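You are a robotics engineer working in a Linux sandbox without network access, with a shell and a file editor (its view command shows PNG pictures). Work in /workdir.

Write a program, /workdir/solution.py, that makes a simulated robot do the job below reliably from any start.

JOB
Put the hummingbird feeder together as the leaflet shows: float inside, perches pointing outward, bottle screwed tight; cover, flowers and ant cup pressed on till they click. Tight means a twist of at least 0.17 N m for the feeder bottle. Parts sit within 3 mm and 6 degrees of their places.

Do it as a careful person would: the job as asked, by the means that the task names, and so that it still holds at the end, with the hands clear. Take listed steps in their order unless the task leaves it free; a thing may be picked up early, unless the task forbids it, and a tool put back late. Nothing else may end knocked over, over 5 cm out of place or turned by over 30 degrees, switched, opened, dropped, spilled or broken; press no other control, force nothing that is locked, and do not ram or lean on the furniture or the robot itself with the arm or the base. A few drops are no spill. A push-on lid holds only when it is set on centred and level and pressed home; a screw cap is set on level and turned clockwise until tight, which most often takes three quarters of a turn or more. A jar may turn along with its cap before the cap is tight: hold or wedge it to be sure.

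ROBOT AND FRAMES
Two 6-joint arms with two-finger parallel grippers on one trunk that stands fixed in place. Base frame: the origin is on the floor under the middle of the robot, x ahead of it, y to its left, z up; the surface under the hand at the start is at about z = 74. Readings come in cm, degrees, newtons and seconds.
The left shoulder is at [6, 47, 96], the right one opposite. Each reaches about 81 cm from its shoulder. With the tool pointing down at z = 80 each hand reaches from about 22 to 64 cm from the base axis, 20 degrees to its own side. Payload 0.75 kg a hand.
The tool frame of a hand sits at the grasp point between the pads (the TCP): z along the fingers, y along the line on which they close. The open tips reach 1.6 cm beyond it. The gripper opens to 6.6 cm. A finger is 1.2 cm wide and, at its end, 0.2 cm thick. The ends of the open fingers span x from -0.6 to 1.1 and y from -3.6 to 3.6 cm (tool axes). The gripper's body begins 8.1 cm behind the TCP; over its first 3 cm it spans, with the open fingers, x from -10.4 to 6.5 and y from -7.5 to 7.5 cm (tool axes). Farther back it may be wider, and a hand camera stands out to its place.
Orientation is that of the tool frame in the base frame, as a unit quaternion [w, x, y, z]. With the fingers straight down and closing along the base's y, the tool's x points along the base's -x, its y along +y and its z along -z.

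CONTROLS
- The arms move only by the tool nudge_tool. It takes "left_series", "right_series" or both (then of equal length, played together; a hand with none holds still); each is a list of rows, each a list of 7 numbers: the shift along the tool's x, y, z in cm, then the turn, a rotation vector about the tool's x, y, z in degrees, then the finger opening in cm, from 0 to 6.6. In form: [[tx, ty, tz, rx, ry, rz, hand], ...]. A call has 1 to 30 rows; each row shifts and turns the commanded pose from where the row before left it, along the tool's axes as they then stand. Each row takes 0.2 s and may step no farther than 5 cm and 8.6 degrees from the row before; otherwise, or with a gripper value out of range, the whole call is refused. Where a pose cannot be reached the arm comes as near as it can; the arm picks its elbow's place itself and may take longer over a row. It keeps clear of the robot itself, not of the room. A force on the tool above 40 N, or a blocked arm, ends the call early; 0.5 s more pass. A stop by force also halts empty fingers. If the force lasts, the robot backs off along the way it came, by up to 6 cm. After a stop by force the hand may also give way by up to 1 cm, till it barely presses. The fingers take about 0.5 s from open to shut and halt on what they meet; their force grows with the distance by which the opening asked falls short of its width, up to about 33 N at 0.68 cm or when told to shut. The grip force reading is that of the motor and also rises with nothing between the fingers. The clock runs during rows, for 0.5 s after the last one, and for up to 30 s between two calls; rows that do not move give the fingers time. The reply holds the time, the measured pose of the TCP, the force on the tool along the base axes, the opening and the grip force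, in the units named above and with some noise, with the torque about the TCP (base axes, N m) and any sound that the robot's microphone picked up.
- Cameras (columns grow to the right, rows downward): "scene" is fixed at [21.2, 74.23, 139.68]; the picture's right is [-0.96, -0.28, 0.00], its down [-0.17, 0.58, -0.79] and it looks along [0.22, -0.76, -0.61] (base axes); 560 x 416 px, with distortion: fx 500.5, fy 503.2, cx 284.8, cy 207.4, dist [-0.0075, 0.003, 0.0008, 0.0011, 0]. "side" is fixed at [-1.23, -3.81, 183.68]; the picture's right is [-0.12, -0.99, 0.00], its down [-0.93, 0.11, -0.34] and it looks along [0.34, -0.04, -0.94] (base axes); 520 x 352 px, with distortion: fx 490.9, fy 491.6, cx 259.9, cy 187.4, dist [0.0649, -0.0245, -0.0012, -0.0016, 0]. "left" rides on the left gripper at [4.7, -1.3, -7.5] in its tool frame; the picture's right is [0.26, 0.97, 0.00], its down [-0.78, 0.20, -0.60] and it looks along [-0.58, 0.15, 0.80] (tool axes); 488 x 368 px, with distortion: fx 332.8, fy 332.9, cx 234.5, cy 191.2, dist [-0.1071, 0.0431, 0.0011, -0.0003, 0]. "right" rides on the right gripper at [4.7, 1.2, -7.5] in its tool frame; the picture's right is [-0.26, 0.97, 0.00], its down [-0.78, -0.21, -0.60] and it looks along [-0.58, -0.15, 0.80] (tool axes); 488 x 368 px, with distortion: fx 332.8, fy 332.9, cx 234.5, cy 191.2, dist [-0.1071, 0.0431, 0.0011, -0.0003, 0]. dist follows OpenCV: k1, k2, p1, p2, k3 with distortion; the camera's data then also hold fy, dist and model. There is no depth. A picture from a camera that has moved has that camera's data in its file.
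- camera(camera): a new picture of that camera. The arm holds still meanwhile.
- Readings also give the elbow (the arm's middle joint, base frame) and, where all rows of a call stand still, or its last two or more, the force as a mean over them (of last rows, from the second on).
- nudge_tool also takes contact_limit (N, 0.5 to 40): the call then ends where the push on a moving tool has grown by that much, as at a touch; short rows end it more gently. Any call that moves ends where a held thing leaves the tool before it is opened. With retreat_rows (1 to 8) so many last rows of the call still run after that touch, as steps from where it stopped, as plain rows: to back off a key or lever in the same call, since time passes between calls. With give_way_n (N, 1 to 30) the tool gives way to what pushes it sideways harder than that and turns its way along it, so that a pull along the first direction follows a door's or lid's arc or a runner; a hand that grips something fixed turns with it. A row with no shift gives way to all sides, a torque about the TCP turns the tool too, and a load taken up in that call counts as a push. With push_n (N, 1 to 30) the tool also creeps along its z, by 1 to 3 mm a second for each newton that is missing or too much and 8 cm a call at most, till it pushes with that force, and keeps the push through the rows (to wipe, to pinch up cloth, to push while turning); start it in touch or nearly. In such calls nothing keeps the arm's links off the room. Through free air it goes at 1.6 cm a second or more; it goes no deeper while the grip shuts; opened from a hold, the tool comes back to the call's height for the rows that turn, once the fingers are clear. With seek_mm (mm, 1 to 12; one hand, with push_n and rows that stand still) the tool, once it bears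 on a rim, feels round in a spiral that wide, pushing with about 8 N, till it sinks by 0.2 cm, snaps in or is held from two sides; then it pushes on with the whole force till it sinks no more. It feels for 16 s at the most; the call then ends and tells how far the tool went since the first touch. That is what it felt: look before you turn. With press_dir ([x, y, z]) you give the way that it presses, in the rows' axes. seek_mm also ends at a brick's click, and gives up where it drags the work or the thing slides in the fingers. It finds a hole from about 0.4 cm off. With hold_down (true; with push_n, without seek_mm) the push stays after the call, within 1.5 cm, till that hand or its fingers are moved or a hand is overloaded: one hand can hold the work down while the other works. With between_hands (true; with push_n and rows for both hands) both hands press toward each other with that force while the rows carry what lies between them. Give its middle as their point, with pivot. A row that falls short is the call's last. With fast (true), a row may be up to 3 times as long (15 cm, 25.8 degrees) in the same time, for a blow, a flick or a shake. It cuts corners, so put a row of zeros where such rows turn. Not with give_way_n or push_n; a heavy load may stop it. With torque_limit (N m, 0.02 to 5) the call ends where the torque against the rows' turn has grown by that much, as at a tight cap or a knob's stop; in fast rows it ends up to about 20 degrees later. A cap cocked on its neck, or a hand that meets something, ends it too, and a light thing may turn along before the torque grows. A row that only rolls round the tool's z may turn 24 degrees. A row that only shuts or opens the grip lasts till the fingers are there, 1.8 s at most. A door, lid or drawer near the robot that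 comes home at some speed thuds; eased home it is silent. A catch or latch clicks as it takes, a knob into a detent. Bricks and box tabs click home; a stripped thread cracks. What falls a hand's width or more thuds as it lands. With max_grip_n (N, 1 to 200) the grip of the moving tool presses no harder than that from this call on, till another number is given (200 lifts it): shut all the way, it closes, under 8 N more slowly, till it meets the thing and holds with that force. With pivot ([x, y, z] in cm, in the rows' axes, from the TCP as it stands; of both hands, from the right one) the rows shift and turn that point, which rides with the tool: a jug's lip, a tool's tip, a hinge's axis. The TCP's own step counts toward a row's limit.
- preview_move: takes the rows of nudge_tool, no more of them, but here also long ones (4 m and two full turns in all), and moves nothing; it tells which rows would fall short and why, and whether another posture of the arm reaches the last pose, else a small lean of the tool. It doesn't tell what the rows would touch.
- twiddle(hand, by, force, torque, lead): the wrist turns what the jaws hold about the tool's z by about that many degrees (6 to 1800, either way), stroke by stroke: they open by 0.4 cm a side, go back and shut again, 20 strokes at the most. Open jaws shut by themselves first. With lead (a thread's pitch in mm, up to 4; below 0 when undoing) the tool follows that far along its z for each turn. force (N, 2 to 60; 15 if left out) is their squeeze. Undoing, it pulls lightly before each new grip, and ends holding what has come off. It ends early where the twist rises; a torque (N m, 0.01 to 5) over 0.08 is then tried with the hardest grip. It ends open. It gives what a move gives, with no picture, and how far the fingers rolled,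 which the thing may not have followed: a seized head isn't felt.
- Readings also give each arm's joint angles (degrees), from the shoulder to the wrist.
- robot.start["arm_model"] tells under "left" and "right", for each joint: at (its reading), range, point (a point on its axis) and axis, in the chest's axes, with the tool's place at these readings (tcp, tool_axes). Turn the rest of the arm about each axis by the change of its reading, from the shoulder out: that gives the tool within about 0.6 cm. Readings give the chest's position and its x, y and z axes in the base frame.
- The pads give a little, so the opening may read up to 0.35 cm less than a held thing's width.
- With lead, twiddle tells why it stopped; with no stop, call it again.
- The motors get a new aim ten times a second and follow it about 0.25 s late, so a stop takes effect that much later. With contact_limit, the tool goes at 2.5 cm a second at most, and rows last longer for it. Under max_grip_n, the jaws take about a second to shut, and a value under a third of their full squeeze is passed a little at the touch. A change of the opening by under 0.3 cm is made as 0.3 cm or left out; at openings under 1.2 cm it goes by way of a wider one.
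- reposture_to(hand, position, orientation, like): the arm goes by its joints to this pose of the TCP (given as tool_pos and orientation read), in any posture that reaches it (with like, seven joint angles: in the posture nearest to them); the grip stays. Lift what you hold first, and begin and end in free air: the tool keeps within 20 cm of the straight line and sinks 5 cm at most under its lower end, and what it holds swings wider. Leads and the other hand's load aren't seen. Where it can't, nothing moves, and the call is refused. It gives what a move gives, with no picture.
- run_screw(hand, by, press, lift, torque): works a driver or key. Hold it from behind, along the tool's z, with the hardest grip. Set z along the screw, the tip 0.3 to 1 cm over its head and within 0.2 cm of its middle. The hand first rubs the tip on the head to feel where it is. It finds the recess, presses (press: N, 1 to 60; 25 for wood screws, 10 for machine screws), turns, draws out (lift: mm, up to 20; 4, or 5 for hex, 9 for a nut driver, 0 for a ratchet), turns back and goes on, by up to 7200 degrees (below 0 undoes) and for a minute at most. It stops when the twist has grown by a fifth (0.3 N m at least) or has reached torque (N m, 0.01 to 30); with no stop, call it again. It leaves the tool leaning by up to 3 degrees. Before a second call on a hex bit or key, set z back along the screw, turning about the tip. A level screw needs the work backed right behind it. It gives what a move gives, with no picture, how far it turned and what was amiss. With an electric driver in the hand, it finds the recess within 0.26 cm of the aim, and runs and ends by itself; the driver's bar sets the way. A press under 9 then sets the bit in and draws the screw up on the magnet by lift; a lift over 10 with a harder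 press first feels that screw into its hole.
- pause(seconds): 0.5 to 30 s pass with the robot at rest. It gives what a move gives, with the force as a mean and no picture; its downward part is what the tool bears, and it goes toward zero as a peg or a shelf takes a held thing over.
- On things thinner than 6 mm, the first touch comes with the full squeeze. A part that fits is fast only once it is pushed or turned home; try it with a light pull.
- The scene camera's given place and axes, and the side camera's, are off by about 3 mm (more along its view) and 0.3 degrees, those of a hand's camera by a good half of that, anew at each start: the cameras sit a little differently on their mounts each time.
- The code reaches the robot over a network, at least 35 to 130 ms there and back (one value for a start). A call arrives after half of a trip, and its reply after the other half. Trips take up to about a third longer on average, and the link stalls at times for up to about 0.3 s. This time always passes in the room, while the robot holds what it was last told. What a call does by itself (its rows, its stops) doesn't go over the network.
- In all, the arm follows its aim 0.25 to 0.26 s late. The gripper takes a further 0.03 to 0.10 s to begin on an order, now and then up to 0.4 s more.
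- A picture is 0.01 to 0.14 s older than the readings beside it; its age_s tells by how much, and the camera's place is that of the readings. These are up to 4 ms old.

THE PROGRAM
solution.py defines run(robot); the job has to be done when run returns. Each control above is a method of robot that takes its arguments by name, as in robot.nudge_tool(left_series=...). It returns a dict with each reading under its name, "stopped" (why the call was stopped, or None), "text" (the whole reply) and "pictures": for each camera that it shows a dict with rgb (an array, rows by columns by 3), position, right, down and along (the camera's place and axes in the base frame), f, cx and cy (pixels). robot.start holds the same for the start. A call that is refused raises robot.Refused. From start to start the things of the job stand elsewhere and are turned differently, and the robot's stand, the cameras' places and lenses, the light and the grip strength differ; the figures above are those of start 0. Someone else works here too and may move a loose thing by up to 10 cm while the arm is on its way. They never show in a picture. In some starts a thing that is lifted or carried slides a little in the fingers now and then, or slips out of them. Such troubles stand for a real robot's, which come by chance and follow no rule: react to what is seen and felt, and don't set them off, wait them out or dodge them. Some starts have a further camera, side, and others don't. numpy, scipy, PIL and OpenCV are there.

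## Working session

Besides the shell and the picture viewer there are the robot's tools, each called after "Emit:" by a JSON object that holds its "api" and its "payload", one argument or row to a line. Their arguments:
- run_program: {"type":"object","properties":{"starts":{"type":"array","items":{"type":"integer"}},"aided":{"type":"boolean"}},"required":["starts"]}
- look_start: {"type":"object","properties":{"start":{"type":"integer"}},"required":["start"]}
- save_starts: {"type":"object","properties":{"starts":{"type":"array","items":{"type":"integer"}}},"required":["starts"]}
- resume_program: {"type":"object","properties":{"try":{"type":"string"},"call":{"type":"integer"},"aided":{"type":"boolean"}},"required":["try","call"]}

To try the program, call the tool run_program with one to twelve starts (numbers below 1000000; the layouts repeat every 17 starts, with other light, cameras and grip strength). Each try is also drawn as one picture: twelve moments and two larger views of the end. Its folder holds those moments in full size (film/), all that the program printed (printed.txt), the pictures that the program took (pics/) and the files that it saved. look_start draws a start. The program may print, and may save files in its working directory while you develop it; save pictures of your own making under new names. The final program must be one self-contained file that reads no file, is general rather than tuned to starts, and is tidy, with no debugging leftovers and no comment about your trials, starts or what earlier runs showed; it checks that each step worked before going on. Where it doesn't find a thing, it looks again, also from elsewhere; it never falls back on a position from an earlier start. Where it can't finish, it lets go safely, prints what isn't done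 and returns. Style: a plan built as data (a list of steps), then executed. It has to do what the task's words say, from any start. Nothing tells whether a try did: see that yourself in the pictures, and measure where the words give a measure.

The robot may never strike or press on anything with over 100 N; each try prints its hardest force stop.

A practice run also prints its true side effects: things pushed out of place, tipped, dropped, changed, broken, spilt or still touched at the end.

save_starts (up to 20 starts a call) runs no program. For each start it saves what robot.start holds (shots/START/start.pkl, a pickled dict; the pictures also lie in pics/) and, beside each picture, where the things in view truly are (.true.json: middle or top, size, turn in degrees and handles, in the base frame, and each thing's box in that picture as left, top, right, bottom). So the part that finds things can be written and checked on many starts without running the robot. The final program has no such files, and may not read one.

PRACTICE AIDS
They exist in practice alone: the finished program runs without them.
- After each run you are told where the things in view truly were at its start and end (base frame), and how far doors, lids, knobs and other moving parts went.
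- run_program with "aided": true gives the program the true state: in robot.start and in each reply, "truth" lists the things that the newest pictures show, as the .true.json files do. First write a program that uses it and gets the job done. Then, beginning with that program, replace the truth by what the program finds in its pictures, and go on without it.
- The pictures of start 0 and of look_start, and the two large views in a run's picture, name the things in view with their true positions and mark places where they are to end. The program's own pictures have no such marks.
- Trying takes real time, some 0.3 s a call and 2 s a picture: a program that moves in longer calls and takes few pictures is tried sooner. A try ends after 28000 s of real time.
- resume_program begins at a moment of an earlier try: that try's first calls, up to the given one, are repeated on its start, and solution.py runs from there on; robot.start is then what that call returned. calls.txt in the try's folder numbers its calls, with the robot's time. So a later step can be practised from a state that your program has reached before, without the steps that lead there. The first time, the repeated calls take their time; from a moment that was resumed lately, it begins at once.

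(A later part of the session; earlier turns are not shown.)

```bash
cd /workdir && cat src/00_geometry.py src/10_parts.py
```

```text
"""Assembles the hummingbird feeder with two arms and their hand cameras.

Lengths are in cm, angles in degrees; poses are 4 x 4 matrices in the base frame.
"""
import itertools
from dataclasses import dataclass, field
from functools import cache

import cv2
import numpy as np
from scipy.spatial.transform import Rotation

X, Y, Z = np.eye(3)
TABLE = 74.0
OPEN = 6.6


class Trouble(Exception):
    """A move or a step did not work out."""


# ---------------------------------------------------------------- geometry

def norm(v):
    return np.linalg.norm(v, axis=-1)


def unit(v):
    return v / (norm(v)[..., None] + 1e-12)


def angle_between(a, b):
    return np.degrees(np.arccos(np.clip((unit(a) * unit(b)).sum(-1), -1, 1)))


def rot(vector):
    """The poses that turn by these rotation vectors."""
    vector = np.asarray(vector, float)
    poses = np.tile(np.eye(4), vector.shape[:-1] + (1, 1))
    turned = Rotation.from_rotvec(np.radians(vector).reshape(-1, 3)).as_matrix()
    poses[..., :3, :3] = turned.reshape(vector.shape + (3,))
    return poses


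def rotvec(poses):
    turned = Rotation.from_matrix(poses[..., :3, :3].reshape(-1, 3, 3))
    return np.degrees(turned.as_rotvec()).reshape(poses.shape[:-2] + (3,))


def turn(axis, angle):
    return rot(np.multiply.outer(angle, axis))


def shift(vector):
    vector = np.asarray(vector, float)
    poses = np.tile(np.eye(4), vector.shape[:-1] + (1, 1))
    poses[..., :3, 3] = vector
    return poses


def pose_from(axes, position):
    pose = shift(position)
    pose[:3, :3] = Rotation.from_matrix(np.transpose(axes)).as_matrix()
    return pose


def origin(pose):
    return pose[..., :3, 3]


def axis_of(pose):
    return pose[..., :3, 2]


def inv(pose):
    return np.linalg.inv(pose)


def apply(pose, points):
    return points @ np.swapaxes(pose[..., :3, :3], -1, -2) + pose[..., None, :3, 3]


def twisted(pose, twist):
    """The pose shifted by twist[:3] and turned about its origin by twist[3:]."""
    return shift(origin(pose) + twist[..., :3]) @ rot(twist[..., 3:]) @ shift(-origin(pose)) @ pose


def twist_to(pose, goal):
    return np.concatenate([origin(goal) - origin(pose), rotvec(goal @ inv(pose))], -1)


def aligned(pose, have, want):
    """The pose turned about its origin by the least turn that brings one direction to another."""
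    return twisted(pose, np.r_[0, 0, 0, unit(np.cross(have, want)) * angle_between(have, want)])


def grid(*axes):
    return np.array(list(itertools.product(*axes)), float)


def box(xs, ys, zs):
    return grid(xs, ys, zs)


def lathe(*profile, sides=32):
    """Corner points of a round solid with this profile of (radius, height)."""
    around = np.linspace(0, 2 * np.pi, sides, endpoint=False)
    return np.vstack([np.c_[r * np.cos(around), r * np.sin(around), np.full(sides, z)] for r, z in profile])


def about_z(count):
    return turn(Z, np.arange(count) * 360 / count)


def around(solid, count):
    return list(apply(about_z(count), solid))


FACES = np.vstack([unit(lathe((1, -1), (1, 0), (1, 1), sides=16)), Z, -Z])


class Shape:
    """A union of convex solids, each given by its corner points."""

    def __init__(self, solids):
        self.solids = solids
        self.points = np.vstack(solids)
        self.support = np.array([(solid @ FACES.T).max(0) for solid in solids])
        self.low, self.high = self.points.min(0), self.points.max(0)
        self.centre = (self.low + self.high) / 2
        self.radius = norm(self.points - self.centre).max()

    def distance(self, points):
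        """Signed distance of the points; beyond a few cm only a lower bound."""
        distance = np.maximum(points - self.high, self.low - points).max(-1)
        near = distance < 5
        heights = points[near] @ FACES.T
        distance[near] = np.min([(heights - support).max(-1) for support in self.support], 0)
        return distance
# ---------------------------------------------------------------- the parts

@dataclass(eq=False)
class Grip:
    """A place to pinch a part: the fingers close through `centre` along one of the `axes`."""
    centre: tuple
    axes: list
    width: float
    depth: float
    cost: float = 0.0


@dataclass(eq=False)
class Kind:
    """What a kind of thing looks like, how it can lie and how it can be held.

    `rests` are the turns in which it lies on a table; `drops` pairs the turns in which it
    may be let go with those in which it then comes to rest.
    """
    name: str
    colour: str
    solids: list
    count: int = 1
    symmetry: int = 0
    patches: dict = field(default_factory=dict)
    rests: list = field(default_factory=lambda: [np.eye(4)])
    drops: list = field(default_factory=lambda: [(np.eye(4), np.eye(4))])
    grips: list = field(default_factory=list)
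    bulk: list = None

    def __post_init__(self):
        self.looks = Shape(self.solids)
        self.bulk = Shape(self.bulk or self.solids)


ANY_WAY = list(about_z(24)[:12, :3, 1])
LUGS = around(box((5.7, 8.4), (-0.89, 0.89), (0, 1.8)), 4)

BASE = Kind(
    'base', 'red', [lathe((5.96, 0), (5.99, 2.6), sides=64)] + LUGS, symmetry=4,
    patches={'dark': around(box((7.07, 7.94), (-0.435, 0.435), [1.8]), 4)},
    bulk=[lathe((5.9, 0), (5.9, 0.3)), lathe((0.2, 0), (0.2, 2.6))] + LUGS
    + around(box((5.6, 5.98), (-1.15, 1.15), (0, 2.6)), 16),
    grips=[Grip(5.8 * spot[:3, 0] + 1.7 * Z, [spot[:3, 0]], 0.4, 0.7)
           for spot in about_z(16) if abs(spot[0, 0] * spot[1, 0]) > 0.1])

FLOAT = Kind(
    'float', 'white', [lathe((1.9, 0), (2.1, 0.2), (2.1, 0.33)), lathe((0.74, 0.3), (0.74, 1.8))],
    patches={'dark': [lathe((0.4, 1.76), sides=24)]},
    grips=[Grip((0, 0, 1.3), ANY_WAY, 1.45, 0.55)])

COVER = Kind(
    'cover', 'red', [lathe((6.2, 0.75), (6.2, 1.07), sides=64), lathe((1.8, 0.7), (1.8, 3.0)),
                     lathe((5.55, 0), (5.55, 0.7), sides=64)], symmetry=4,
    patches={'dark': around(lathe((0.414, 1.07), sides=24) + 4.3 * X, 4)},
    grips=[Grip((0, 0, 2.3), ANY_WAY, 3.6, 0.7)])

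FLOWER_DOWN = turn(Y, 68) @ turn(Z, 36)
FLOWER = Kind(
    'flower', 'yellow', [lathe((0.72, 0.92), (0.72, 2.4), sides=16), lathe((0.34, 0), (0.39, 0.1), (0.39, 1), sides=16)]
    + around(lathe((0.58, 2.12), (0.58, 2.47), sides=16) + 0.725 * X, 5), count=4, symmetry=5,
    patches={'dark': [lathe((0.19, 2.5), sides=16)]},
    rests=[np.eye(4), FLOWER_DOWN, turn(Y, 180)],
    drops=[(np.eye(4), np.eye(4)), (FLOWER_DOWN, FLOWER_DOWN), (turn(Y, 30) @ FLOWER_DOWN, FLOWER_DOWN)],
    grips=[Grip((0, 0, 2.3), list(about_z(10)[:5, :3, 0]), 2.48, 0.6),
           Grip((0, 0, 2.3), list(about_z(10)[:5, :3, 1]), 2.54, 0.6, cost=0.5)])

NOSE_DOWN, NOSE_UP, ON_SIDE = turn(Y, 38), turn(Y, -90), turn(Y, -17) @ turn(X, [90, -90])
PERCH = Kind(
    'perch', 'green', [box((-0.65, 0.65), (-0.65, 0.65), (-0.77, 0.77)), box((-0.36, 0.36), (-0.36, 0.36), (-2.29, 0)),
                       apply(shift(0.31 * Z) @ turn(Y, 90), lathe((0.2, 0), (0.2, 3.33), sides=8)),
                       apply(shift([3.33, 0, 0.31]) @ turn(X, 90), lathe((0.2, -1.5), (0.2, 1.5), sides=8))],
    count=4, symmetry=1,
    rests=[NOSE_DOWN, turn(X, 180), NOSE_UP, *ON_SIDE],
    drops=[(turn(Y, pitch), NOSE_DOWN) for pitch in (38, 15, -5, 60)]
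    + [(turn(Y, 25) @ turn(X, roll), NOSE_DOWN) for roll in (-25, 25)]
    + [(turn(Y, pitch), NOSE_UP) for pitch in (-90, -112)],
    grips=[Grip((0, 0, 0), [Y], 1.3, 0.5), Grip((0, 0, -1.55), [X], 0.72, 0.35, cost=4)])

BOTTLE = Kind(
    'bottle', 'pink', [lathe((1.27, 2.25), (2.25, 3.3), (2.58, 3.8), (2.58, 10.9), (2.35, 11.3), (1.55, 11.7))],
    patches={'red': [lathe((1.56, 11.5), (1.56, 11.72)), lathe((0.49, 11.7), (0.49, 12.68), sides=16)],
             'white': [lathe((1.27, 0), (1.27, 2.25))]},
    bulk=[lathe((1.4, 2.25), (2.6, 3.6), (2.6, 11.2), (1.55, 11.8)), lathe((1.27, 0), (1.27, 2.3)),
          lathe((0.46, 11.7), (0.46, 12.7))],
    rests=[np.eye(4), turn(Y, 90)], drops=[(turn(Y, 90), turn(Y, 90))],
    grips=[Grip((0, 0, height), ANY_WAY, 5.2, 0.9) for height in (7.0, 8.5, 10.0)])

CUP = Kind(
    'ant cup', 'red', [lathe((2.3, 0), (2.3, 1.86))],
    bulk=[lathe((2.3, 0), (2.3, 1.86)), lathe((0.9, 0), (0.9, 3.8))],
    grips=[Grip((0, 0, 1.1), ANY_WAY, 4.6, 0.6)])

COVER_SEAT = shift(1.9 * Z)


def covered_base(seat):
    """The base with the cover pressed on in this pose, as one kind of thing."""
    def seated(solids):
        return [apply(seat, solid) for solid in solids]

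    return Kind('feeder', 'red', BASE.solids + seated(COVER.solids[:2]), symmetry=4,
                patches={'dark': BASE.patches['dark'] + seated(COVER.patches['dark'] + [lathe((1.41, 3.0))])},
                grips=[Grip(apply(seat, np.array(grip.centre))[0], grip.axes, grip.width, grip.depth) for grip in COVER.grips])


PARTS = [BASE, COVER, BOTTLE, CUP, FLOWER, PERCH, FLOAT]

BLOCKS = [Kind('block', 'tan', [box((-length / 2, length / 2), (-width / 2, width / 2), (0, height))], symmetry=2)
          for length, width, height in ((20, 7, 1.8), (16, 4, 1.6), (7, 7, 1.8))]


class Thing:
    """A thing in the room. Its place is kept relative to what holds it: a hand, a part, or nothing."""

    def __init__(self, kind, pose):
        self.kind, self.holder, self.place = kind, None, pose

    @property
    def pose(self):
        return self.place if self.holder is None else self.holder.pose @ self.place

    @pose.setter
    def pose(self, pose):
        self.place = pose if self.holder is None else inv(self.holder.pose) @ pose

    @property
    def centre(self):
        return apply(self.pose, self.kind.looks.centre)[0]

    def give_to(self, holder):
        pose, self.holder = self.pose, holder
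        self.pose = pose

    def is_on(self, other):
        return self is other or self.holder is other or isinstance(self.holder, Thing) and self.holder.is_on(other)

    def distance(self, points):
        return self.kind.bulk.distance(apply(inv(self.pose), points))


def fixture(name, xs, ys, zs, pose=np.eye(4)):
    return Thing(Kind(name, None, [box(xs, ys, zs)]), pose)
```

```bash
cd /workdir && cat src/20_arm.py src/30_vision.py
```

```text
# ---------------------------------------------------------------- the arms

LINKS = [(Z, (0, 0, 0)), (Y, (6, 0, 30)), (Y, (0, 0, 30)), (Z, (0, 0, 0)), (Y, (0, 0, 0)), (Z, (0, 0, 20))]
JOINT_LOW = np.array([-120, -70, 22, -165, 14, -168])
JOINT_HIGH = np.array([120, 66, 160, 165, 120, 168])
DOWN = turn(Y, 180)
PAD = np.array([0.28, 0, 1.55])
CALIBRATION_SPREAD = np.repeat([2.5, 2.5, 0.15, 0.2, 0.05], 3)


def finger(gap, side, z):
    """Cross-section of a finger at this z of the tool."""
    root = np.clip((PAD[2] - z) / 6.05, 0, 1)
    across = gap / 2 + np.array([0.25 * root, 0.25 + 2.45 * root])
    return grid(np.linspace(-0.3 - 0.75 * root, 0.87 + 1.25 * root, 3), side * across, [z])


HAND_BODY = np.vstack([
    grid((-3.5, -1, 1.5), np.linspace(-7.5, 7.5, 7), (-10.8, -8.1)),
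    grid((3.8, 6.5), (-2.5, 0, 2.5), (-10, -6.5)),
    grid((-13.5, -11, -8.5, -6), (-2.4, 2.4), (-16, -12.5, -9)),
    grid((-4, 0, 4), (-4, 4), (-23, -20, -17, -14))])


@cache
def finger_points(gap):
    levels = (1.6, 1.2, 0.75, 0.25, -0.3, -1, -2, -3.2, -4.5, -6.2)
    return np.vstack([finger(gap, side, z) for side in (-1, 1) for z in levels])


class Arm:
    """One arm with its hand camera.

    Joint angles are always those that the motors read. `error` holds what separates them from the
    truth: six joint offsets, the camera's shift and turn on its mount, and a shift of the shoulder.
    """

    def __init__(self, robot, hand):
        self.robot, self.hand = robot, hand
        self.side = 1 if hand == 'left' else -1
        self.shoulder = np.array([6, 47 * self.side, 96.0])
        self.mount = pose_from(np.array([[0.256 * self.side, 0.9666, 0], [-0.776, 0.205 * self.side, -0.5965],
                                         [-0.5765, 0.1525 * self.side, 0.8026]]), [4.7, -1.25 * self.side, -7.57])
        lens = robot.start['pictures'][hand]
        self.lens = np.array([[lens['f'], 0, lens['cx']], [0, lens['fy'], lens['cy']], [0, 0, 1]])
        self.picture_size = np.array(lens['rgb'].shape[1::-1])
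        self.cast = np.ones(3, np.float32)
        self.error = np.zeros(15)
        self.read(robot.start)
        self.opening = min(self.gap, OPEN)
        self.aim = self.q - np.mean(self.play(self.q), 0)

    # kinematics

    def chain(self, q):
        """The nominal frames of the six joints and of the tool."""
        frames = [shift(self.shoulder)]
        for (axis, link), angle in zip(LINKS, np.moveaxis(q, -1, 0)):
            frames.append(frames[-1] @ turn(axis, angle) @ shift(link))
        return frames

    def angles(self, pose):
        """The nominal joint angles for a pose of the tool; NaN where it is out of reach."""
        wrist = origin(pose) - 20 * axis_of(pose) - self.shoulder
        upper, bend, span = np.hypot(6, 30), np.arctan2(6, 30), norm(wrist)
        with np.errstate(invalid='ignore'):
            lean = np.arctan2(norm(wrist[..., :2]), wrist[..., 2]) - np.arccos((36 + span ** 2) / (2 * upper * span))
            elbow = np.pi - np.arccos((upper ** 2 + 900 - span ** 2) / (60 * upper))
        arm = np.degrees([np.arctan2(wrist[..., 1], wrist[..., 0]), lean - bend, elbow + bend])
        hand = turn(Y, -np.nan_to_num(arm[1] + arm[2])) @ turn(Z, -arm[0]) @ pose
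        rest = np.degrees([np.arctan2(hand[..., 1, 2], hand[..., 0, 2]), np.arccos(np.clip(hand[..., 2, 2], -1, 1)),
                           np.arctan2(hand[..., 2, 1], -hand[..., 2, 0])])
        return np.moveaxis(np.concatenate([arm, rest]), 0, -1)

    def tool(self, q):
        return shift(self.error[12:]) @ self.chain(q + self.error[:6])[-1]

    def solve(self, pose):
        """The readings at which the tool truly has this pose; NaN where it is out of reach."""
        q = self.angles(shift(-self.error[12:]) @ pose) - self.error[:6]
        return np.where(((q > JOINT_LOW) & (q < JOINT_HIGH)).all(-1)[..., None], q, np.nan)

    @property
    def pose(self):
        return self.tool(self.q)

    @property
    def eye(self):
        """The camera's pose in the tool's frame."""
        return self.mount @ shift(self.error[6:9]) @ rot(self.error[9:12])

    def error_effects(self, q, point):
        """How each entry of `error` shifts and turns a point that rides with the camera."""
        frames = self.chain(q + self.error[:6])
        camera = frames[-1] @ self.eye
        hinges = [(frame[:3, :3] @ axis, origin(frame)) for frame, (axis, _) in zip(frames, LINKS)]
        hinges += [(axis, origin(camera)) for axis in camera[:3, :3].T]
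        turns = [np.r_[np.radians(np.cross(axis, point - at)), axis] for axis, at in hinges]
        shifts = [np.r_[axis, 0, 0, 0] for axis in (*camera[:3, :3].T, X, Y, Z)]
        return np.array(turns[:6] + shifts[:3] + turns[6:] + shifts[3:]).T

    # motion

    @staticmethod
    def play(q):
        """How far each joint rests from its aim after rising and after falling: sag and friction."""
        reach = 30.6 * np.sin(np.radians(q[1] + 11.3)) + 30 * np.sin(np.radians(q[1] + q[2])) - 26
        return (np.array([-0.16, 0.2 + 0.01 * reach, 0.0, -0.13, -0.25, -0.1]),
                np.array([0.16, 1.05 + 0.048 * reach, 0.7, 0.13, 0.26, 0.1]))

    def read(self, reply):
        w, x, y, z = reply[self.hand + '_orientation']
        tool = pose_from(Rotation.from_quat([x, y, z, w]).as_matrix().T, reply[self.hand + '_tool_pos'])
        self.q = self.angles(tool)
        self.gap = reply[self.hand + '_finger_gap']
        self.reply = reply

    def send(self, rows, **options):
        """Plays rows of six numbers with the present finger opening."""
        series = [[float(value) for value in (*row, self.opening)] for row in rows]
        self.read(self.robot.nudge_tool(**{self.hand + '_series': series}, **options))
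        self.aim = np.clip(self.aim, *(self.q - self.play(self.q)[::-1]))
        return self.reply

    def follow(self, path, stride=4.0, **options):
        """Moves through the postures of a path, aiming past each by the play of the joints."""
        aims, at, heading = [self.aim], self.q, np.zeros(6)
        for q in path:
            moving = np.abs(q - at) > 0.03
            heading, at = np.where(moving, np.sign(q - at), heading), np.where(moving, q, at)
            last, aim = aims[-1], np.where(moving, q - np.where(heading > 0, *self.play(q)), aims[-1])
            poses = self.chain(np.linspace(last, aim, 9))[-1]
            travel = 8 * twist_to(poses[:-1], poses[1:])
            count = max(norm(travel[:, :3]).max() / stride, norm(travel[:, 3:]).max() / 8, np.abs(aim - last).max() / 9)
            aims += list(np.linspace(last, aim, int(count) + 2)[1:])
        poses = self.chain(np.array(aims))[-1]
        steps = inv(poses[:-1]) @ poses[1:]
        rows = np.c_[origin(steps), rotvec(steps)]
        for first in range(0, len(rows), 30):
            self.aim = aims[min(first + 30, len(rows))]
            reply = self.send(rows[first:first + 30], **options)
            if reply['stopped'] or any('out of reach' in key for key in reply):
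                self.aim = self.q - np.mean(self.play(self.q), 0)
                raise Trouble(f"the {self.hand} arm was stopped: {reply['stopped'] or 'out of reach'}")
        self.aim = np.where(heading != 0, self.q - np.where(heading > 0, *self.play(self.q)), self.aim)

    def line(self, start, goal, step=1.0):
        """Postures along the straight way of the tool between two poses."""
        travel = twist_to(start, goal)
        count = int(max(norm(travel[:3]) / step, norm(travel[3:]) / 4)) + 1
        return self.solve(twisted(start, np.outer(np.arange(1, count + 1) / count, travel)))

    def slide(self, goal, step=1.0):
        path = self.line(self.pose, goal, step)
        if np.isnan(path).any():
            raise Trouble(f'the {self.hand} arm cannot reach that far')
        self.follow(path)

    def settle(self, goal, tolerance=0.06):
        """Corrects the tool's pose by its readings until it is where it should be."""
        for _ in range(4):
            miss = twist_to(self.pose, goal)
            if norm(miss[:3]) < tolerance and norm(miss[3:]) < 10 * tolerance:
                return
            self.slide(goal)

    def grip(self, opening, force=200):
        self.opening = float(np.clip(opening, 0, OPEN))
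        self.send(np.zeros((1, 6)), max_grip_n=force)
# ---------------------------------------------------------------- pictures

CONTRAST = {'red': (1, -0.6, -0.4), 'pink': (1, -0.6, -0.4), 'green': (-0.8, 0.7, -0.2), 'yellow': (0.5, 0.5, -1),
            'tan': (1, 0, -1), 'white': (1 / 3, 1 / 3, 1 / 3), 'dark': (-1 / 3, -1 / 3, -1 / 3)}
RESTING = np.array([1.5, 1.5, 0.03, 0.2, 0.2, 15])
KNOWN = np.array([1.5, 1.5, 0.08, 1, 1, 15])
LOOSE = np.array([1.5, 1.5, 1.5, 8, 8, 15])
HELD = np.array([0.15, 0.1, 0.1, 1.5, 3, 3])


def has_colour(pixels, colour):
    red, green, blue = np.moveaxis(pixels, -1, 0)
    level = np.maximum(np.maximum(red, green), blue) + 12
    warm, cool = (red - green) / level, (green - blue) / level
    if colour == 'red':
        return (warm > 0.3) & (cool < 0.15)
    if colour == 'pink':
        return (warm > 0.06) & (cool < 0.06) | (level > 250)
    if colour == 'green':
        return (cool - warm > 0.2) & (warm < -0.08) & (cool > 0.03)
    if colour == 'yellow':
        return (warm > 0) & (warm < 0.42) & (cool > 0.36)
    if colour == 'tan':
        return (warm > 0) & (warm + cool > 0.2) & (cool > 0.1) & (cool < 0.42)
    return (np.abs(warm) < 0.13) & (np.abs(cool) < 0.13) & (np.abs(warm + cool) < 0.22)


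def sample(image, spots):
    spots = spots.astype(np.float32)
    return cv2.remap(image, spots[..., 0], spots[..., 1], cv2.INTER_LINEAR, borderMode=cv2.BORDER_REPLICATE)


def project(lens, points):
    """Pixels of points given in the camera's frame."""
    return points[..., :2] / np.maximum(points[..., 2:], 0.5) * lens[[0, 1], [0, 1]] + lens[:2, 2]


def silhouette(lens, size, pose, solids):
    """The pixels covered by solids that have this pose in the camera's frame."""
    mask = np.zeros(size[::-1], np.uint8)
    for solid in solids:
        corners = np.clip(project(lens, apply(pose, solid)), -4000, 4000)
        cv2.fillConvexPoly(mask, cv2.convexHull(np.int32(np.round(corners * 16))), 1, shift=4)
    return mask


def grown(mask, pixels):
    return cv2.dilate(mask, cv2.getStructuringElement(cv2.MORPH_ELLIPSE, (2 * pixels + 1,) * 2))


def finger_mask(arm, gap):
    fingers = [np.vstack([finger(gap, side, z) for z in (PAD[2], -4.5, -6.2)]) for side in (-1, 1)]
    bumps = [box((0, 2.6), side * (gap / 2 + np.array([0, 2.2])), (-6.2, -4.4)) for side in (-1, 1)]
    return grown(silhouette(arm.lens, arm.picture_size, inv(arm.eye), fingers + bumps), 5)


class View:
    """A picture of a hand camera, freed of distortion and colour cast."""

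    def __init__(self, arm, data):
        self.arm, self.lens, self.size = arm, arm.lens, arm.picture_size
        camera = pose_from([data['right'], data['down'], data['along']], data['position'])
        self.q = arm.angles(camera @ inv(arm.mount))
        maps = cv2.initUndistortRectifyMap(self.lens, np.array(data['dist'], float), None, self.lens,
                                           tuple(map(int, self.size)), cv2.CV_32FC1)
        self.image = cv2.remap(cv2.GaussianBlur(data['rgb'] / arm.cast, (0, 0), 0.6), *maps, cv2.INTER_LINEAR)
        self.masks, self.blocked = {}, finger_mask(arm, arm.gap)
        self.blocked[:3] = self.blocked[-3:] = self.blocked[:, :3] = self.blocked[:, -3:] = 1

    @property
    def camera(self):
        return self.arm.tool(self.q) @ self.arm.eye

    def pixels(self, points):
        return project(self.lens, apply(inv(self.camera), points))

    def on_level(self, pixels, height):
        """Where the rays through these pixels meet a level plane."""
        camera = self.camera
        rays = np.concatenate([pixels, np.ones_like(pixels[..., :1])], -1) @ inv(self.lens).T @ camera[:3, :3].T
        return origin(camera) + rays * ((height - camera[2, 3]) / np.minimum(rays[..., 2], -1e-3))[..., None]

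    def coloured(self, colour):
        """The pixels of a colour; white is grey that is clearly brighter than the table round it."""
        if colour not in self.masks:
            mask = has_colour(self.image, colour)
            if colour == 'white':
                light = self.image.mean(2)
                table = np.where(mask & (self.blocked == 0), light, np.nan)[::4, ::4]
                table = np.uint8(np.nan_to_num(table, nan=np.nanmedian(np.r_[table.ravel(), 60])).clip(0, 255))
                span = int(np.clip(1.1 * self.lens[0, 0] / (self.camera[2, 3] - TABLE), 8, 60))
                mask &= light > 1.25 * cv2.resize(cv2.medianBlur(table, 2 * span + 1), light.shape[::-1])
            self.masks[colour] = cv2.morphologyEx(np.uint8(mask), cv2.MORPH_OPEN, np.ones((3, 3), np.uint8))
        return self.masks[colour]

    def covered(self, pose, solids):
        return silhouette(self.lens, self.size, inv(self.camera) @ pose, solids)

    def hiding(self, things, margin=3):
        """The pixels taken up by the fingers and these things."""
        mask = np.zeros_like(self.blocked)
        for thing in things:
            mask |= self.covered(thing.pose, thing.kind.bulk.solids)
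        return grown(mask, margin) | self.blocked

    def outline(self, pose, solids):
        """Points along the outline of the solids, in the camera's frame, with their outward normals in the picture."""
        pose, points, normals = inv(self.camera) @ pose, [], []
        for solid in solids:
            corners = apply(pose, solid)
            pixels = project(self.lens, corners)
            order = cv2.convexHull(pixels.astype(np.float32), returnPoints=False).ravel()
            order = np.r_[order, order[0]]
            sides = np.diff(pixels[order], axis=0)
            lengths = np.r_[0, np.cumsum(norm(sides))]
            marks = np.arange(1, lengths[-1], max(2.5, lengths[-1] / 400))
            points.append(np.transpose([np.interp(marks, lengths, values) for values in corners[order].T]))
            normals.append(unit(sides[:, ::-1] * [1, -1])[np.searchsorted(lengths, marks) - 1])
        points, normals = np.vstack(points), np.vstack(normals)
        if not len(points):
            return points, normals
        beyond = (project(self.lens, points) + 2 * normals)[:, None]
        keep = sample(silhouette(self.lens, self.size, pose, solids), beyond)[:, 0] == 0
        return points[keep], normals[keep]

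    def edges(self, pixels, normals, colour, reach):
        """How far outward from each pixel the colour ends, and whether such an edge is there."""
        steps = np.arange(-reach - 3, reach + 3.1, 0.5)
        strip = sample(self.image, pixels[:, None] + normals[:, None] * steps[:, None])
        level = strip @ np.float32(CONTRAST[colour])
        drop = level[:, 4:-8] - level[:, 8:-4]
        if colour == 'dark':
            drop *= level[:, 2:-10] > 0.65 * level[:, 10:-2]
        elif colour != 'white':
            inside = has_colour(strip, colour)
            drop *= (inside[:, 2:-10] | inside[:, 4:-8]) & ~(inside[:, 10:-2] & inside[:, 12:])
        steps = steps[6:-6]
        best = np.clip((drop * np.exp(-0.5 * (steps / reach) ** 2)).argmax(1), 1, len(steps) - 2)
        rows = np.arange(len(best))
        before, at, after = (np.abs(level[rows, best + k + 5] - level[rows, best + k + 7]) for k in (-1, 0, 1))
        fine = np.clip(0.5 * (before - after) / np.minimum(before - 2 * at + after, -1e-6), -1.5, 1.5)
        return steps[best] + 0.5 * fine, drop[rows, best] > 3

    def misfit(self, kind, pose, hidden, reach):
        """The picture's edges against a model: how they move with its pose, their offsets and which were found."""
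        camera, result = self.camera, [np.zeros((0, 8))]
        for colour, solids in ((kind.colour, kind.solids), *kind.patches.items()):
            points, normals = self.outline(pose, solids)
            if not len(points) or colour == 'dark' and axis_of(pose) @ unit(origin(camera) - origin(pose)) < 0.3:
                continue
            pixels = project(self.lens, points)
            offsets, found = self.edges(pixels, normals, colour, reach)
            free = sample(hidden, np.stack([pixels, pixels + normals * (offsets * found)[:, None]], 1)).max(1) == 0
            slope = np.c_[normals, -(normals * points[:, :2]).sum(1) / points[:, 2]] * self.lens[0, 0] / points[:, 2:]
            slope = slope @ camera[:3, :3].T
            lever = np.radians(np.cross(apply(camera, points) - origin(pose), slope))
            result.append(np.c_[slope, lever, offsets, found][free])
        return np.vstack(result)


@dataclass
class Match:
    """A fitted pose, how firmly the edges fix it, and the share and number of edge points that agree."""
    pose: np.ndarray
    firmness: np.ndarray
    share: float
    points: int
    score: float = 0.0


def fit(sights, kind, pose, spread, reaches=(8, 5, 3, 2, 2), axes=np.eye(3)):
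    """Fits a model to the edges in (view, hidden pixels) pairs; `spread` tells how far it may stray."""
    start, both = pose, np.kron(np.eye(2), axes)
    prior = both @ np.diag(1 / np.square(spread)) @ both.T
    for reach in reaches:
        rows = np.vstack([view.misfit(kind, pose, hidden, reach) for view, hidden in sights])
        slopes, offsets, found, step = rows[:, :6], rows[:, 6], rows[:, 7], np.zeros(6)
        for _ in range(4):
            weights = found / (1 + ((offsets - slopes @ step) / max(reach / 3, 0.6)) ** 2) / max(reach / 3, 1) ** 2
            firmness = (slopes.T * weights) @ slopes
            step = np.linalg.solve(firmness + prior, (slopes.T * weights) @ offsets - prior @ twist_to(start, pose))
        pose = twisted(pose, step)
    agree = int((found * (np.abs(offsets - slopes @ step) < 1.2)).sum())
    return Match(pose, firmness, agree / max(len(rows), 1), agree)


def remove_cast(arm, views):
    """Balances a camera's colours so that the table in front of the robot is grey."""
    spots = grid(np.arange(32, 48), np.arange(-40, 50), [TABLE])[:, None]
    pixels = np.vstack([sample(view.image, view.pixels(spots))[sample(view.blocked, view.pixels(spots)) == 0]
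                        for view in views]) + 1
    cast = np.median(pixels / pixels.mean(1, keepdims=True), axis=0)
    arm.cast = arm.cast * cast
    for view in views:
        view.image /= cast
```

```bash
cd /workdir && cat src/35_recognition.py src/40_calibration.py src/50_room.py
```

```text
# ---------------------------------------------------------------- recognition

ANY_TURN = shift(np.zeros((900, 3)))
ANY_TURN[:, :3, :3] = Rotation.random(900, random_state=1).as_matrix()


def filled(mask):
    contours, _ = cv2.findContours(mask, cv2.RETR_EXTERNAL, cv2.CHAIN_APPROX_SIMPLE)
    return cv2.drawContours(mask.copy(), contours, -1, 1, cv2.FILLED)


def blobs(view, colour, hidden):
    """Connected patches of a colour, as masks."""
    mask = view.coloured(colour) & (1 - hidden)
    count, labels = cv2.connectedComponents(grown(mask, 4 if colour == 'green' else 1))
    areas = np.bincount(labels[mask > 0], minlength=count)
    return [filled(mask & (labels == label)) for label in np.flatnonzero(areas > 40)]


def middle(mask):
    moments = cv2.moments(mask)
    return np.array([moments['m10'], moments['m01']]) / max(moments['m00'], 1e-9)


def overlap(a, b, hidden):
    return np.count_nonzero(a & b & (1 - hidden)) / max(np.count_nonzero((a | b) & (1 - hidden)), 1)


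def on_table(kind, poses):
    """The poses raised or lowered till the part touches the table."""
    return shift(np.multiply.outer(TABLE - apply(poses, kind.bulk.points)[..., 2].min(-1), Z)) @ poses


def levelled(pose):
    """The pose turned the shortest way till its axis is upright."""
    return aligned(pose, axis_of(pose), Z)


def unspun(pose, before):
    """A round part's pose, spun about its axis to be like an earlier one, or lying, to have a level y."""
    spins = pose @ about_z(360)
    if abs(pose[2, 2]) < 0.8:
        return spins[spins[:, 2, 0].argmin()]
    return spins[(spins[:, :3, 0] @ before[:3, 0]).argmax()]


def resting_turns(kind):
    """The ways in which a part can lie on the table, in steps of yaw."""
    turns = []
    for rest in kind.rests:
        level = abs(rest[2, 2]) > 0.99
        span = 360 if not level else 360 / kind.symmetry if kind.symmetry and kind is not COVER else 1
        turns.append(turn(Z, np.arange(0, span, 15)) @ rest)
    return np.concatenate(turns)


def guesses(view, kind, blob, hidden, turns):
    """The few poses on the table, out of these turns, whose silhouettes lie best over the blob."""
    centre, eye = middle(blob), inv(view.camera)
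    turns = on_table(kind, turns)
    centres = apply(turns, kind.looks.centre)[:, 0]
    distance = norm(view.on_level(centre, centres[0, 2]) - origin(view.camera))
    zoom = 24 * distance / (kind.looks.radius * view.lens[0, 0])
    window = np.c_[zoom * np.eye(2), 40 - zoom * centre]
    lens, size = window @ view.lens, np.array([80, 80])
    blob = cv2.warpAffine(blob, window, (80, 80))
    hidden = cv2.warpAffine(hidden, window, (80, 80), borderValue=1)
    aims = np.tile(centre, (len(turns), 1))
    for _ in range(3):
        poses = shift(view.on_level(aims, centres[:, 2]) - centres) @ turns
        shapes = [silhouette(lens, size, eye @ pose, kind.solids) & (1 - hidden) for pose in poses]
        aims += [(middle(blob) - middle(shape)) / zoom * shape.any() for shape in shapes]
    scores = np.array([overlap(shape, blob, hidden) for shape in shapes])
    return [poses[index] for index in np.argsort(-scores)[:3 + len(turns) // 150]
            if scores[index] > max(0.3, scores.max() - 0.12)]


def spun_to_holes(view, kind, pose):
    """The pose turned about its axis so that the part's holes lie on dark spots."""
    poses = pose @ turn(Z, np.arange(-45, 45))
    spots = view.pixels(apply(poses, np.mean(kind.patches['dark'], axis=1)))
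    brightness = sample(view.image, spots).sum(-1)
    brightness = np.minimum(brightness / (np.median(brightness, axis=0) + 1), 1.1)
    return poses[np.where(sample(view.blocked, spots) == 0, brightness, 1).sum(1).argmin()]


def in_sight(view, kind, pose, hidden):
    """The share of a part's outline that is not hidden."""
    points, _ = view.outline(pose, kind.solids)
    return np.mean(sample(hidden, project(view.lens, points)[:, None]) == 0) if len(points) else 0.0


def refine(sights, kind, pose, spread):
    """Fits a part from a rough pose, and scores the result from 0 to 1 by its edges and its colour."""
    view = sights[-1][0]
    reach = int(np.clip(0.2 * kind.looks.radius * view.lens[0, 0] / norm(origin(pose) - origin(view.camera)), 3, 18))
    match = fit(sights, kind, pose, spread, (reach, reach // 2 + 1, reach // 3 + 2, 3, 2))
    if kind is COVER:
        match = fit(sights, kind, spun_to_holes(view, kind, match.pose), spread, (3, 2))
    shapes = [view.covered(match.pose, kind.solids) for view, _ in sights]
    colours = [filled(view.coloured(kind.colour) & grown(shape, reach)) for (view, _), shape in zip(sights, shapes)]
    match.score = (match.share + overlap(np.vstack(shapes), np.vstack(colours), np.vstack([s[1] for s in sights]))) / 2
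    match.score -= 0.03 * (match.pose[2, 2] < 0.5 and kind is not BOTTLE)
    return match


def best_of(matches):
    return max(matches, key=lambda match: match.score, default=Match(None, None, 0, 0))


def candidates(view, kind, hidden, allowed):
    """The blobs that are of the size of this kind of part and lie where `allowed` says."""
    found = []
    for blob in blobs(view, kind.colour, hidden):
        spot = view.on_level(middle(blob), TABLE + kind.looks.centre[2])
        size = np.sqrt(blob.sum() / np.pi) * norm(spot - origin(view.camera)) / view.lens[0, 0] / kind.looks.radius
        if 0.15 < size < 1.35 and allowed(spot):
            found.append(blob)
    return found


def recognise(sights, kind, blob, spread=RESTING, turns=None):
    """The best match of a part to a blob of the last of the sights."""
    view, hidden = sights[-1]
    poses = guesses(view, kind, blob, hidden, resting_turns(kind) if turns is None else turns)
    return best_of(refine(sights, kind, pose, spread) for pose in poses)


# ---------------------------------------------------------------- the table seen from above

CELL = 0.4
MAP = grid(np.arange(12, 92, CELL), np.arange(-84, 84, CELL), [TABLE]).reshape(200, 420, 3)


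def from_above(views, height, measure):
    """The mean of a measure of the pictures, laid out on a level plane over the table."""
    total = count = 0
    for view in views:
        pixels = view.pixels(MAP + height * Z)
        seen = sample(view.blocked, pixels) == 0
        total, count = total + seen * measure(sample(view.image, pixels)), count + seen
    return np.float32(total / np.maximum(count, 1))


def step_along(image, axis):
    return np.roll(image, -2, axis) - np.roll(image, 2, axis)


def find_table(views):
    """The lowest and the highest x and y of the table top, which is greyer than all round it."""
    def warmth(image):
        return (image[..., 0] - image[..., 2]) / (image.max(2) + 12)

    xs, ys = MAP[:, 0, 0], MAP[0, :, 1]
    tint = from_above(views, 0, warmth)
    ahead = np.clip(step_along(tint, 0), -0.1, 0.1)[:, np.abs(ys) < 60].mean(1)
    aside = np.median(np.clip(step_along(tint, 1), -0.3, 0.3)[(xs > 30) & (xs < 66)], 0)
    near = np.where((xs > 16) & (xs < 42), ahead, 0)
    far, right, left = ahead * ((xs > 58) & (xs < 90)), aside * (np.abs(ys + 58) < 24), aside * (np.abs(ys - 58) < 24)
    return (np.array([xs[near.argmin()] if near.min() < -0.05 else 18, ys[right.argmin()] if right.min() < -0.05 else -80]),
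            np.array([xs[far.argmax()] if far.max() > 0.02 else 90, ys[left.argmax()] if left.max() > 0.05 else 80]))


def find_leaflet(views, wall):
    """The leaflet's board, found by the step to white along its lower edge."""
    steps = from_above(views, 0.2, lambda image: np.clip(step_along(np.log(image.min(2) + 10), 0), -0.2, 0.5))
    steps[(MAP[..., 0] < 42) | (MAP[..., 0] > wall - 5)] = 0
    best, along = (-np.inf,), np.arange(-62, 63)
    for yaw in range(-24, 25):
        line = np.zeros((61, 125), np.float32)
        cells = np.int32(np.round(np.outer(along, turn(Z, yaw)[:2, 1]))) + [30, 62]
        line[cells[:, 0], cells[:, 1]] = np.where(np.abs(along) * CELL < 21, 1, -1)
        score = cv2.filter2D(steps, -1, line, borderType=cv2.BORDER_CONSTANT)
        best = max(best, (score.max(), yaw, score.argmax()))
    foot = shift(MAP.reshape(-1, 3)[best[2]]) @ turn(Z, best[1])
    return fixture('leaflet', (-0.3, 2), (-21.7, 21.7), (0, 31), foot @ turn(Y, 29.7))


def find_blocks(views, parts, allowed):
    """The wooden blocks on the table, on which parts may lie."""
    tan = np.uint8(from_above(views, 1.7, lambda image: has_colour(image, 'tan')) > 0.55)
    tan = cv2.morphologyEx(cv2.morphologyEx(tan, cv2.MORPH_OPEN, np.ones((3, 3))), cv2.MORPH_CLOSE, np.ones((7, 7)))
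    blocks = []
    for contour in cv2.findContours(tan, cv2.RETR_EXTERNAL, cv2.CHAIN_APPROX_SIMPLE)[0]:
        centre, size, yaw = cv2.minAreaRect(np.float32(MAP[contour[:, 0, 1], contour[:, 0, 0], :2]))
        if min(size) > 2.5 and 5 < max(size) < 25 and allowed(np.array([*centre, TABLE])):
            pose = shift([*centre, TABLE]) @ turn(Z, yaw + 90 * (size[1] > size[0]))
            sights = [(view, view.hiding(parts)) for view in views if in_sight(view, BLOCKS[2], pose, view.blocked) > 0.2]
            tries = [(kind, pose @ shift(along * X)) for kind in BLOCKS[:2] for along in (-1.5, 0, 1.5)]
            if max(size) < 12:
                tries = [(BLOCKS[2], shift(ahead * X) @ pose @ turn(Z, yaw)) for ahead in (0, 2.5) for yaw in (0, 30, 60)]
            fits = [(kind, refine(sights, kind, start, RESTING)) for kind, start in tries if sights]
            kind, match = max(fits, key=lambda entry: entry[1].score, default=(None, best_of([])))
            if match.score > 0.45:
                blocks.append(Thing(kind, match.pose))
    return blocks
# ---------------------------------------------------------------- calibration

class Calibration:
    """Finds the arms' errors from sightings of things that rest level on the table.

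    A stay is a thing's pose for as long as nothing moves it; all its sightings must agree.
    """
    LEVEL = np.diag(1 / np.array([50, 50, 0.03, 0.15, 0.15, 500]))
    NOISE = np.diag(np.square([0.02, 0.02, 0.03, 0.1, 0.1, 0.1]))

    def __init__(self, arms):
        self.arms, self.stays, self.sightings = arms, [], []

    def begin_stay(self, pose):
        self.stays.append(pose)

    def add(self, view, match):
        axes = np.kron(np.eye(2), view.camera[:3, :3])
        scatter = axes.T @ np.linalg.inv(match.firmness + 1e-3 * np.eye(6)) @ axes + self.NOISE
        weight = np.linalg.inv(np.linalg.cholesky(scatter))
        self.sightings.append((view.arm, view.q, inv(view.camera) @ match.pose, weight, len(self.stays) - 1))
        for _ in range(4):
            self.improve()

    def improve(self):
        """One Gauss-Newton step on the errors of both arms and on all stays."""
        size = 30 + 6 * len(self.stays)
        normal, pull = np.zeros((size, size)), np.zeros(size)

        def demand(columns, slopes, misses):
            normal[np.ix_(columns, columns)] += slopes.T @ slopes
            pull[columns] -= slopes.T @ misses

        for index, arm in enumerate(self.arms):
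            demand(15 * index + np.arange(15), np.diag(1 / CALIBRATION_SPREAD), arm.error / CALIBRATION_SPREAD)
        for index, stay in enumerate(self.stays):
            misses = np.r_[0, 0, stay[2, 3] - TABLE, np.degrees(np.cross(Z, axis_of(stay)))]
            demand(30 + 6 * index + np.arange(6), self.LEVEL, self.LEVEL @ misses)
        for arm, q, seen, weight, index in self.sightings:
            camera = arm.tool(q) @ arm.eye
            weight = weight @ np.kron(np.eye(2), camera[:3, :3].T)
            misses = weight @ twist_to(self.stays[index], camera @ seen)
            slopes = weight @ np.c_[arm.error_effects(q, origin(camera @ seen)), -np.eye(6)]
            trust = 1 / np.sqrt(np.hypot(1, norm(misses) / 5))
            demand(np.r_[15 * self.arms.index(arm) + np.arange(15), 30 + 6 * index + np.arange(6)],
                   trust * slopes, trust * misses)
        step = np.linalg.solve(normal, pull)
        for index, arm in enumerate(self.arms):
            arm.error = arm.error + step[15 * index:15 * index + 15]
        self.stays = [twisted(stay, twist) for stay, twist in zip(self.stays, step[30:].reshape(-1, 6))]
# ---------------------------------------------------------------- the room and moving through it

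class Room:
    """Everything the hands can run into, and safe ways between those things."""

    def __init__(self, robot):
        self.arms = [Arm(robot, 'left'), Arm(robot, 'right')]
        self.things = []
        self.furniture = [fixture('table', (-50, 150), (-150, 150), (0, TABLE)),
                          fixture('platform', (-30, 18.5), (-64, 64), (0, 83.6))]
        self.random = np.random.default_rng(0)

    def load(self, arm):
        return [thing for thing in self.things if thing.is_on(arm)]

    def obstacles(self, *spared):
        return self.furniture + [thing for thing in self.things if not any(thing.is_on(one) for one in spared)]

    def load_points(self, root):
        """Points on a thing, or a hand's load, with all that is fixed to it, in the root's frame."""
        points = [apply(inv(root.pose) @ thing.pose, thing.kind.bulk.points[::1 + len(thing.kind.bulk.points) // 120])
                  for thing in self.things if thing.is_on(root)]
        return np.vstack([np.zeros((0, 3))] + points)

    @staticmethod
    def room_for(points, obstacles):
        """The least distance from each set of points to the obstacles."""
        return np.min([obstacle.distance(points).min(-1, initial=99) for obstacle in obstacles], 0)

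    def clearance(self, arm, postures, gap, obstacles, load=np.zeros((0, 3))):
        """The free room round the arm in each posture; its bulky links count as a little larger."""
        frames = arm.chain(postures + arm.error[:6])
        forearm = np.moveaxis(np.linspace(origin(frames[2]), origin(frames[3]), 8), 0, -2)
        tips = apply(frames[-1], np.vstack([finger_points(round(gap, 1)), load]))
        return np.minimum(self.room_for(tips, obstacles),
                          np.minimum(self.room_for(apply(frames[-1], HAND_BODY), obstacles) - 0.6,
                                     self.room_for(forearm, obstacles) - 5))

    def route(self, arm, goal):
        """Postures that lead to the goal: out of the tight spot, across as low as is safe, and in again."""
        obstacles, load = self.obstacles(arm), self.load_points(arm)
        ends = np.array([arm.q, goal])
        margin = min(1.3, *self.clearance(arm, ends, arm.gap, obstacles, load) - 0.15)
        tools = arm.tool(ends)
        inward = unit((arm.shoulder - origin(tools)) * [1, 1, 0])

        def free(a, b, margin):
            postures = np.linspace(a, b, int(np.abs(a - b) @ [0.7, 0.7, 0.6, 0.3, 0.3, 0.15]) + 2)
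            return all(self.clearance(arm, part, arm.gap, obstacles, load).min() > margin
                       for part in (postures[2::4], postures) if len(part))

        @cache
        def via(end, rise, back):
            height = max(origin(tools)[:, 2].min() + rise - tools[end, 2, 3], 0)
            posture = arm.solve(shift(height * Z + back * inward[end]) @ tools[end]) if height or back else ends[end]
            return posture if not np.isnan(posture).any() and free(ends[end], posture, margin) else None

        if norm(np.diff(origin(tools), axis=0))[0] < 8 and free(*ends, margin):
            return [goal]
        ways = grid((0, 1.5, 3, 5, 8, 12, 17, 23, 30), (0, 3, 8, 16), (0, 3, 8, 16))
        for wanted in (1.3, margin):
            for rise, out, back in ways[np.argsort(ways @ [1, 0.6, 0.6], kind='stable')]:
                first, second = via(0, rise, out), via(1, rise, back)
                if first is not None and second is not None and free(first, second, wanted):
                    return [first, first, second, second, goal]
        raise Trouble(f'the {arm.hand} arm has no free way')

    def go(self, arm, goal):
        arm.follow(self.route(arm, goal))

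    def park(self, arm):
        goal = arm.solve(shift([30, 55 * arm.side, 102]) @ DOWN)
        if norm(arm.q - goal) > 6:
            self.go(arm, goal)

    def use(self, arm):
        """Gets the other arm out of the way."""
        self.park(next(other for other in self.arms if other is not arm))

    def viewpoint(self, arm, points, distances, unlike=(), slant=45):
        """A nearby free posture from which the camera sees the points, other than the given postures."""
        count, centre = 4000, points.mean(0)
        tools = rot(self.random.normal(0, 18, (count, 3)) * [1, 1, 0]) @ turn(Z, self.random.uniform(0, 360, count)) @ DOWN
        spots = np.c_[self.random.uniform(0.15, 0.85, (count, 2)) * arm.picture_size, np.ones(count)]
        rays = unit(np.einsum('nij,nj->ni', (tools @ arm.eye)[:, :3, :3], spots @ inv(arm.lens).T))
        tools = shift(centre - rays * self.random.uniform(*distances, (count, 1)) - origin(tools @ arm.eye)) @ tools
        postures = arm.solve(tools)
        hidden = finger_mask(arm, arm.gap)
        for thing in self.load(arm):
            hidden |= silhouette(arm.lens, arm.picture_size, inv(arm.pose @ arm.eye) @ thing.pose, thing.kind.bulk.solids)
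        hidden[:8] = hidden[-8:] = hidden[:, :8] = hidden[:, -8:] = 1
        unseen = sample(hidden, project(arm.lens, apply(inv(tools @ arm.eye), points))).mean(1)
        cost = 12 * unseen + np.maximum(angle_between(rays, -Z) - slant, 0) / 5 + norm(postures - arm.q) / 120
        if len(unlike):
            cost -= np.minimum(norm((postures[:, None] - unlike) * [1, 1.5, 1.5, 1, 1, 0.5]).min(1), 90) / 25
        obstacles, load = self.obstacles(arm), self.load_points(arm)
        order = np.argsort(cost)[:min(np.isfinite(cost).sum(), 600)]
        for chunk in np.array_split(order, 30):
            free = chunk[self.clearance(arm, postures[chunk], arm.gap, obstacles, load) > 2]
            if len(free):
                return postures[free[0]]
        raise Trouble(f'the {arm.hand} arm has nowhere to look from')

    def photograph(self, arm):
        return View(arm, arm.robot.camera(camera=arm.hand)['pictures'][arm.hand])
```

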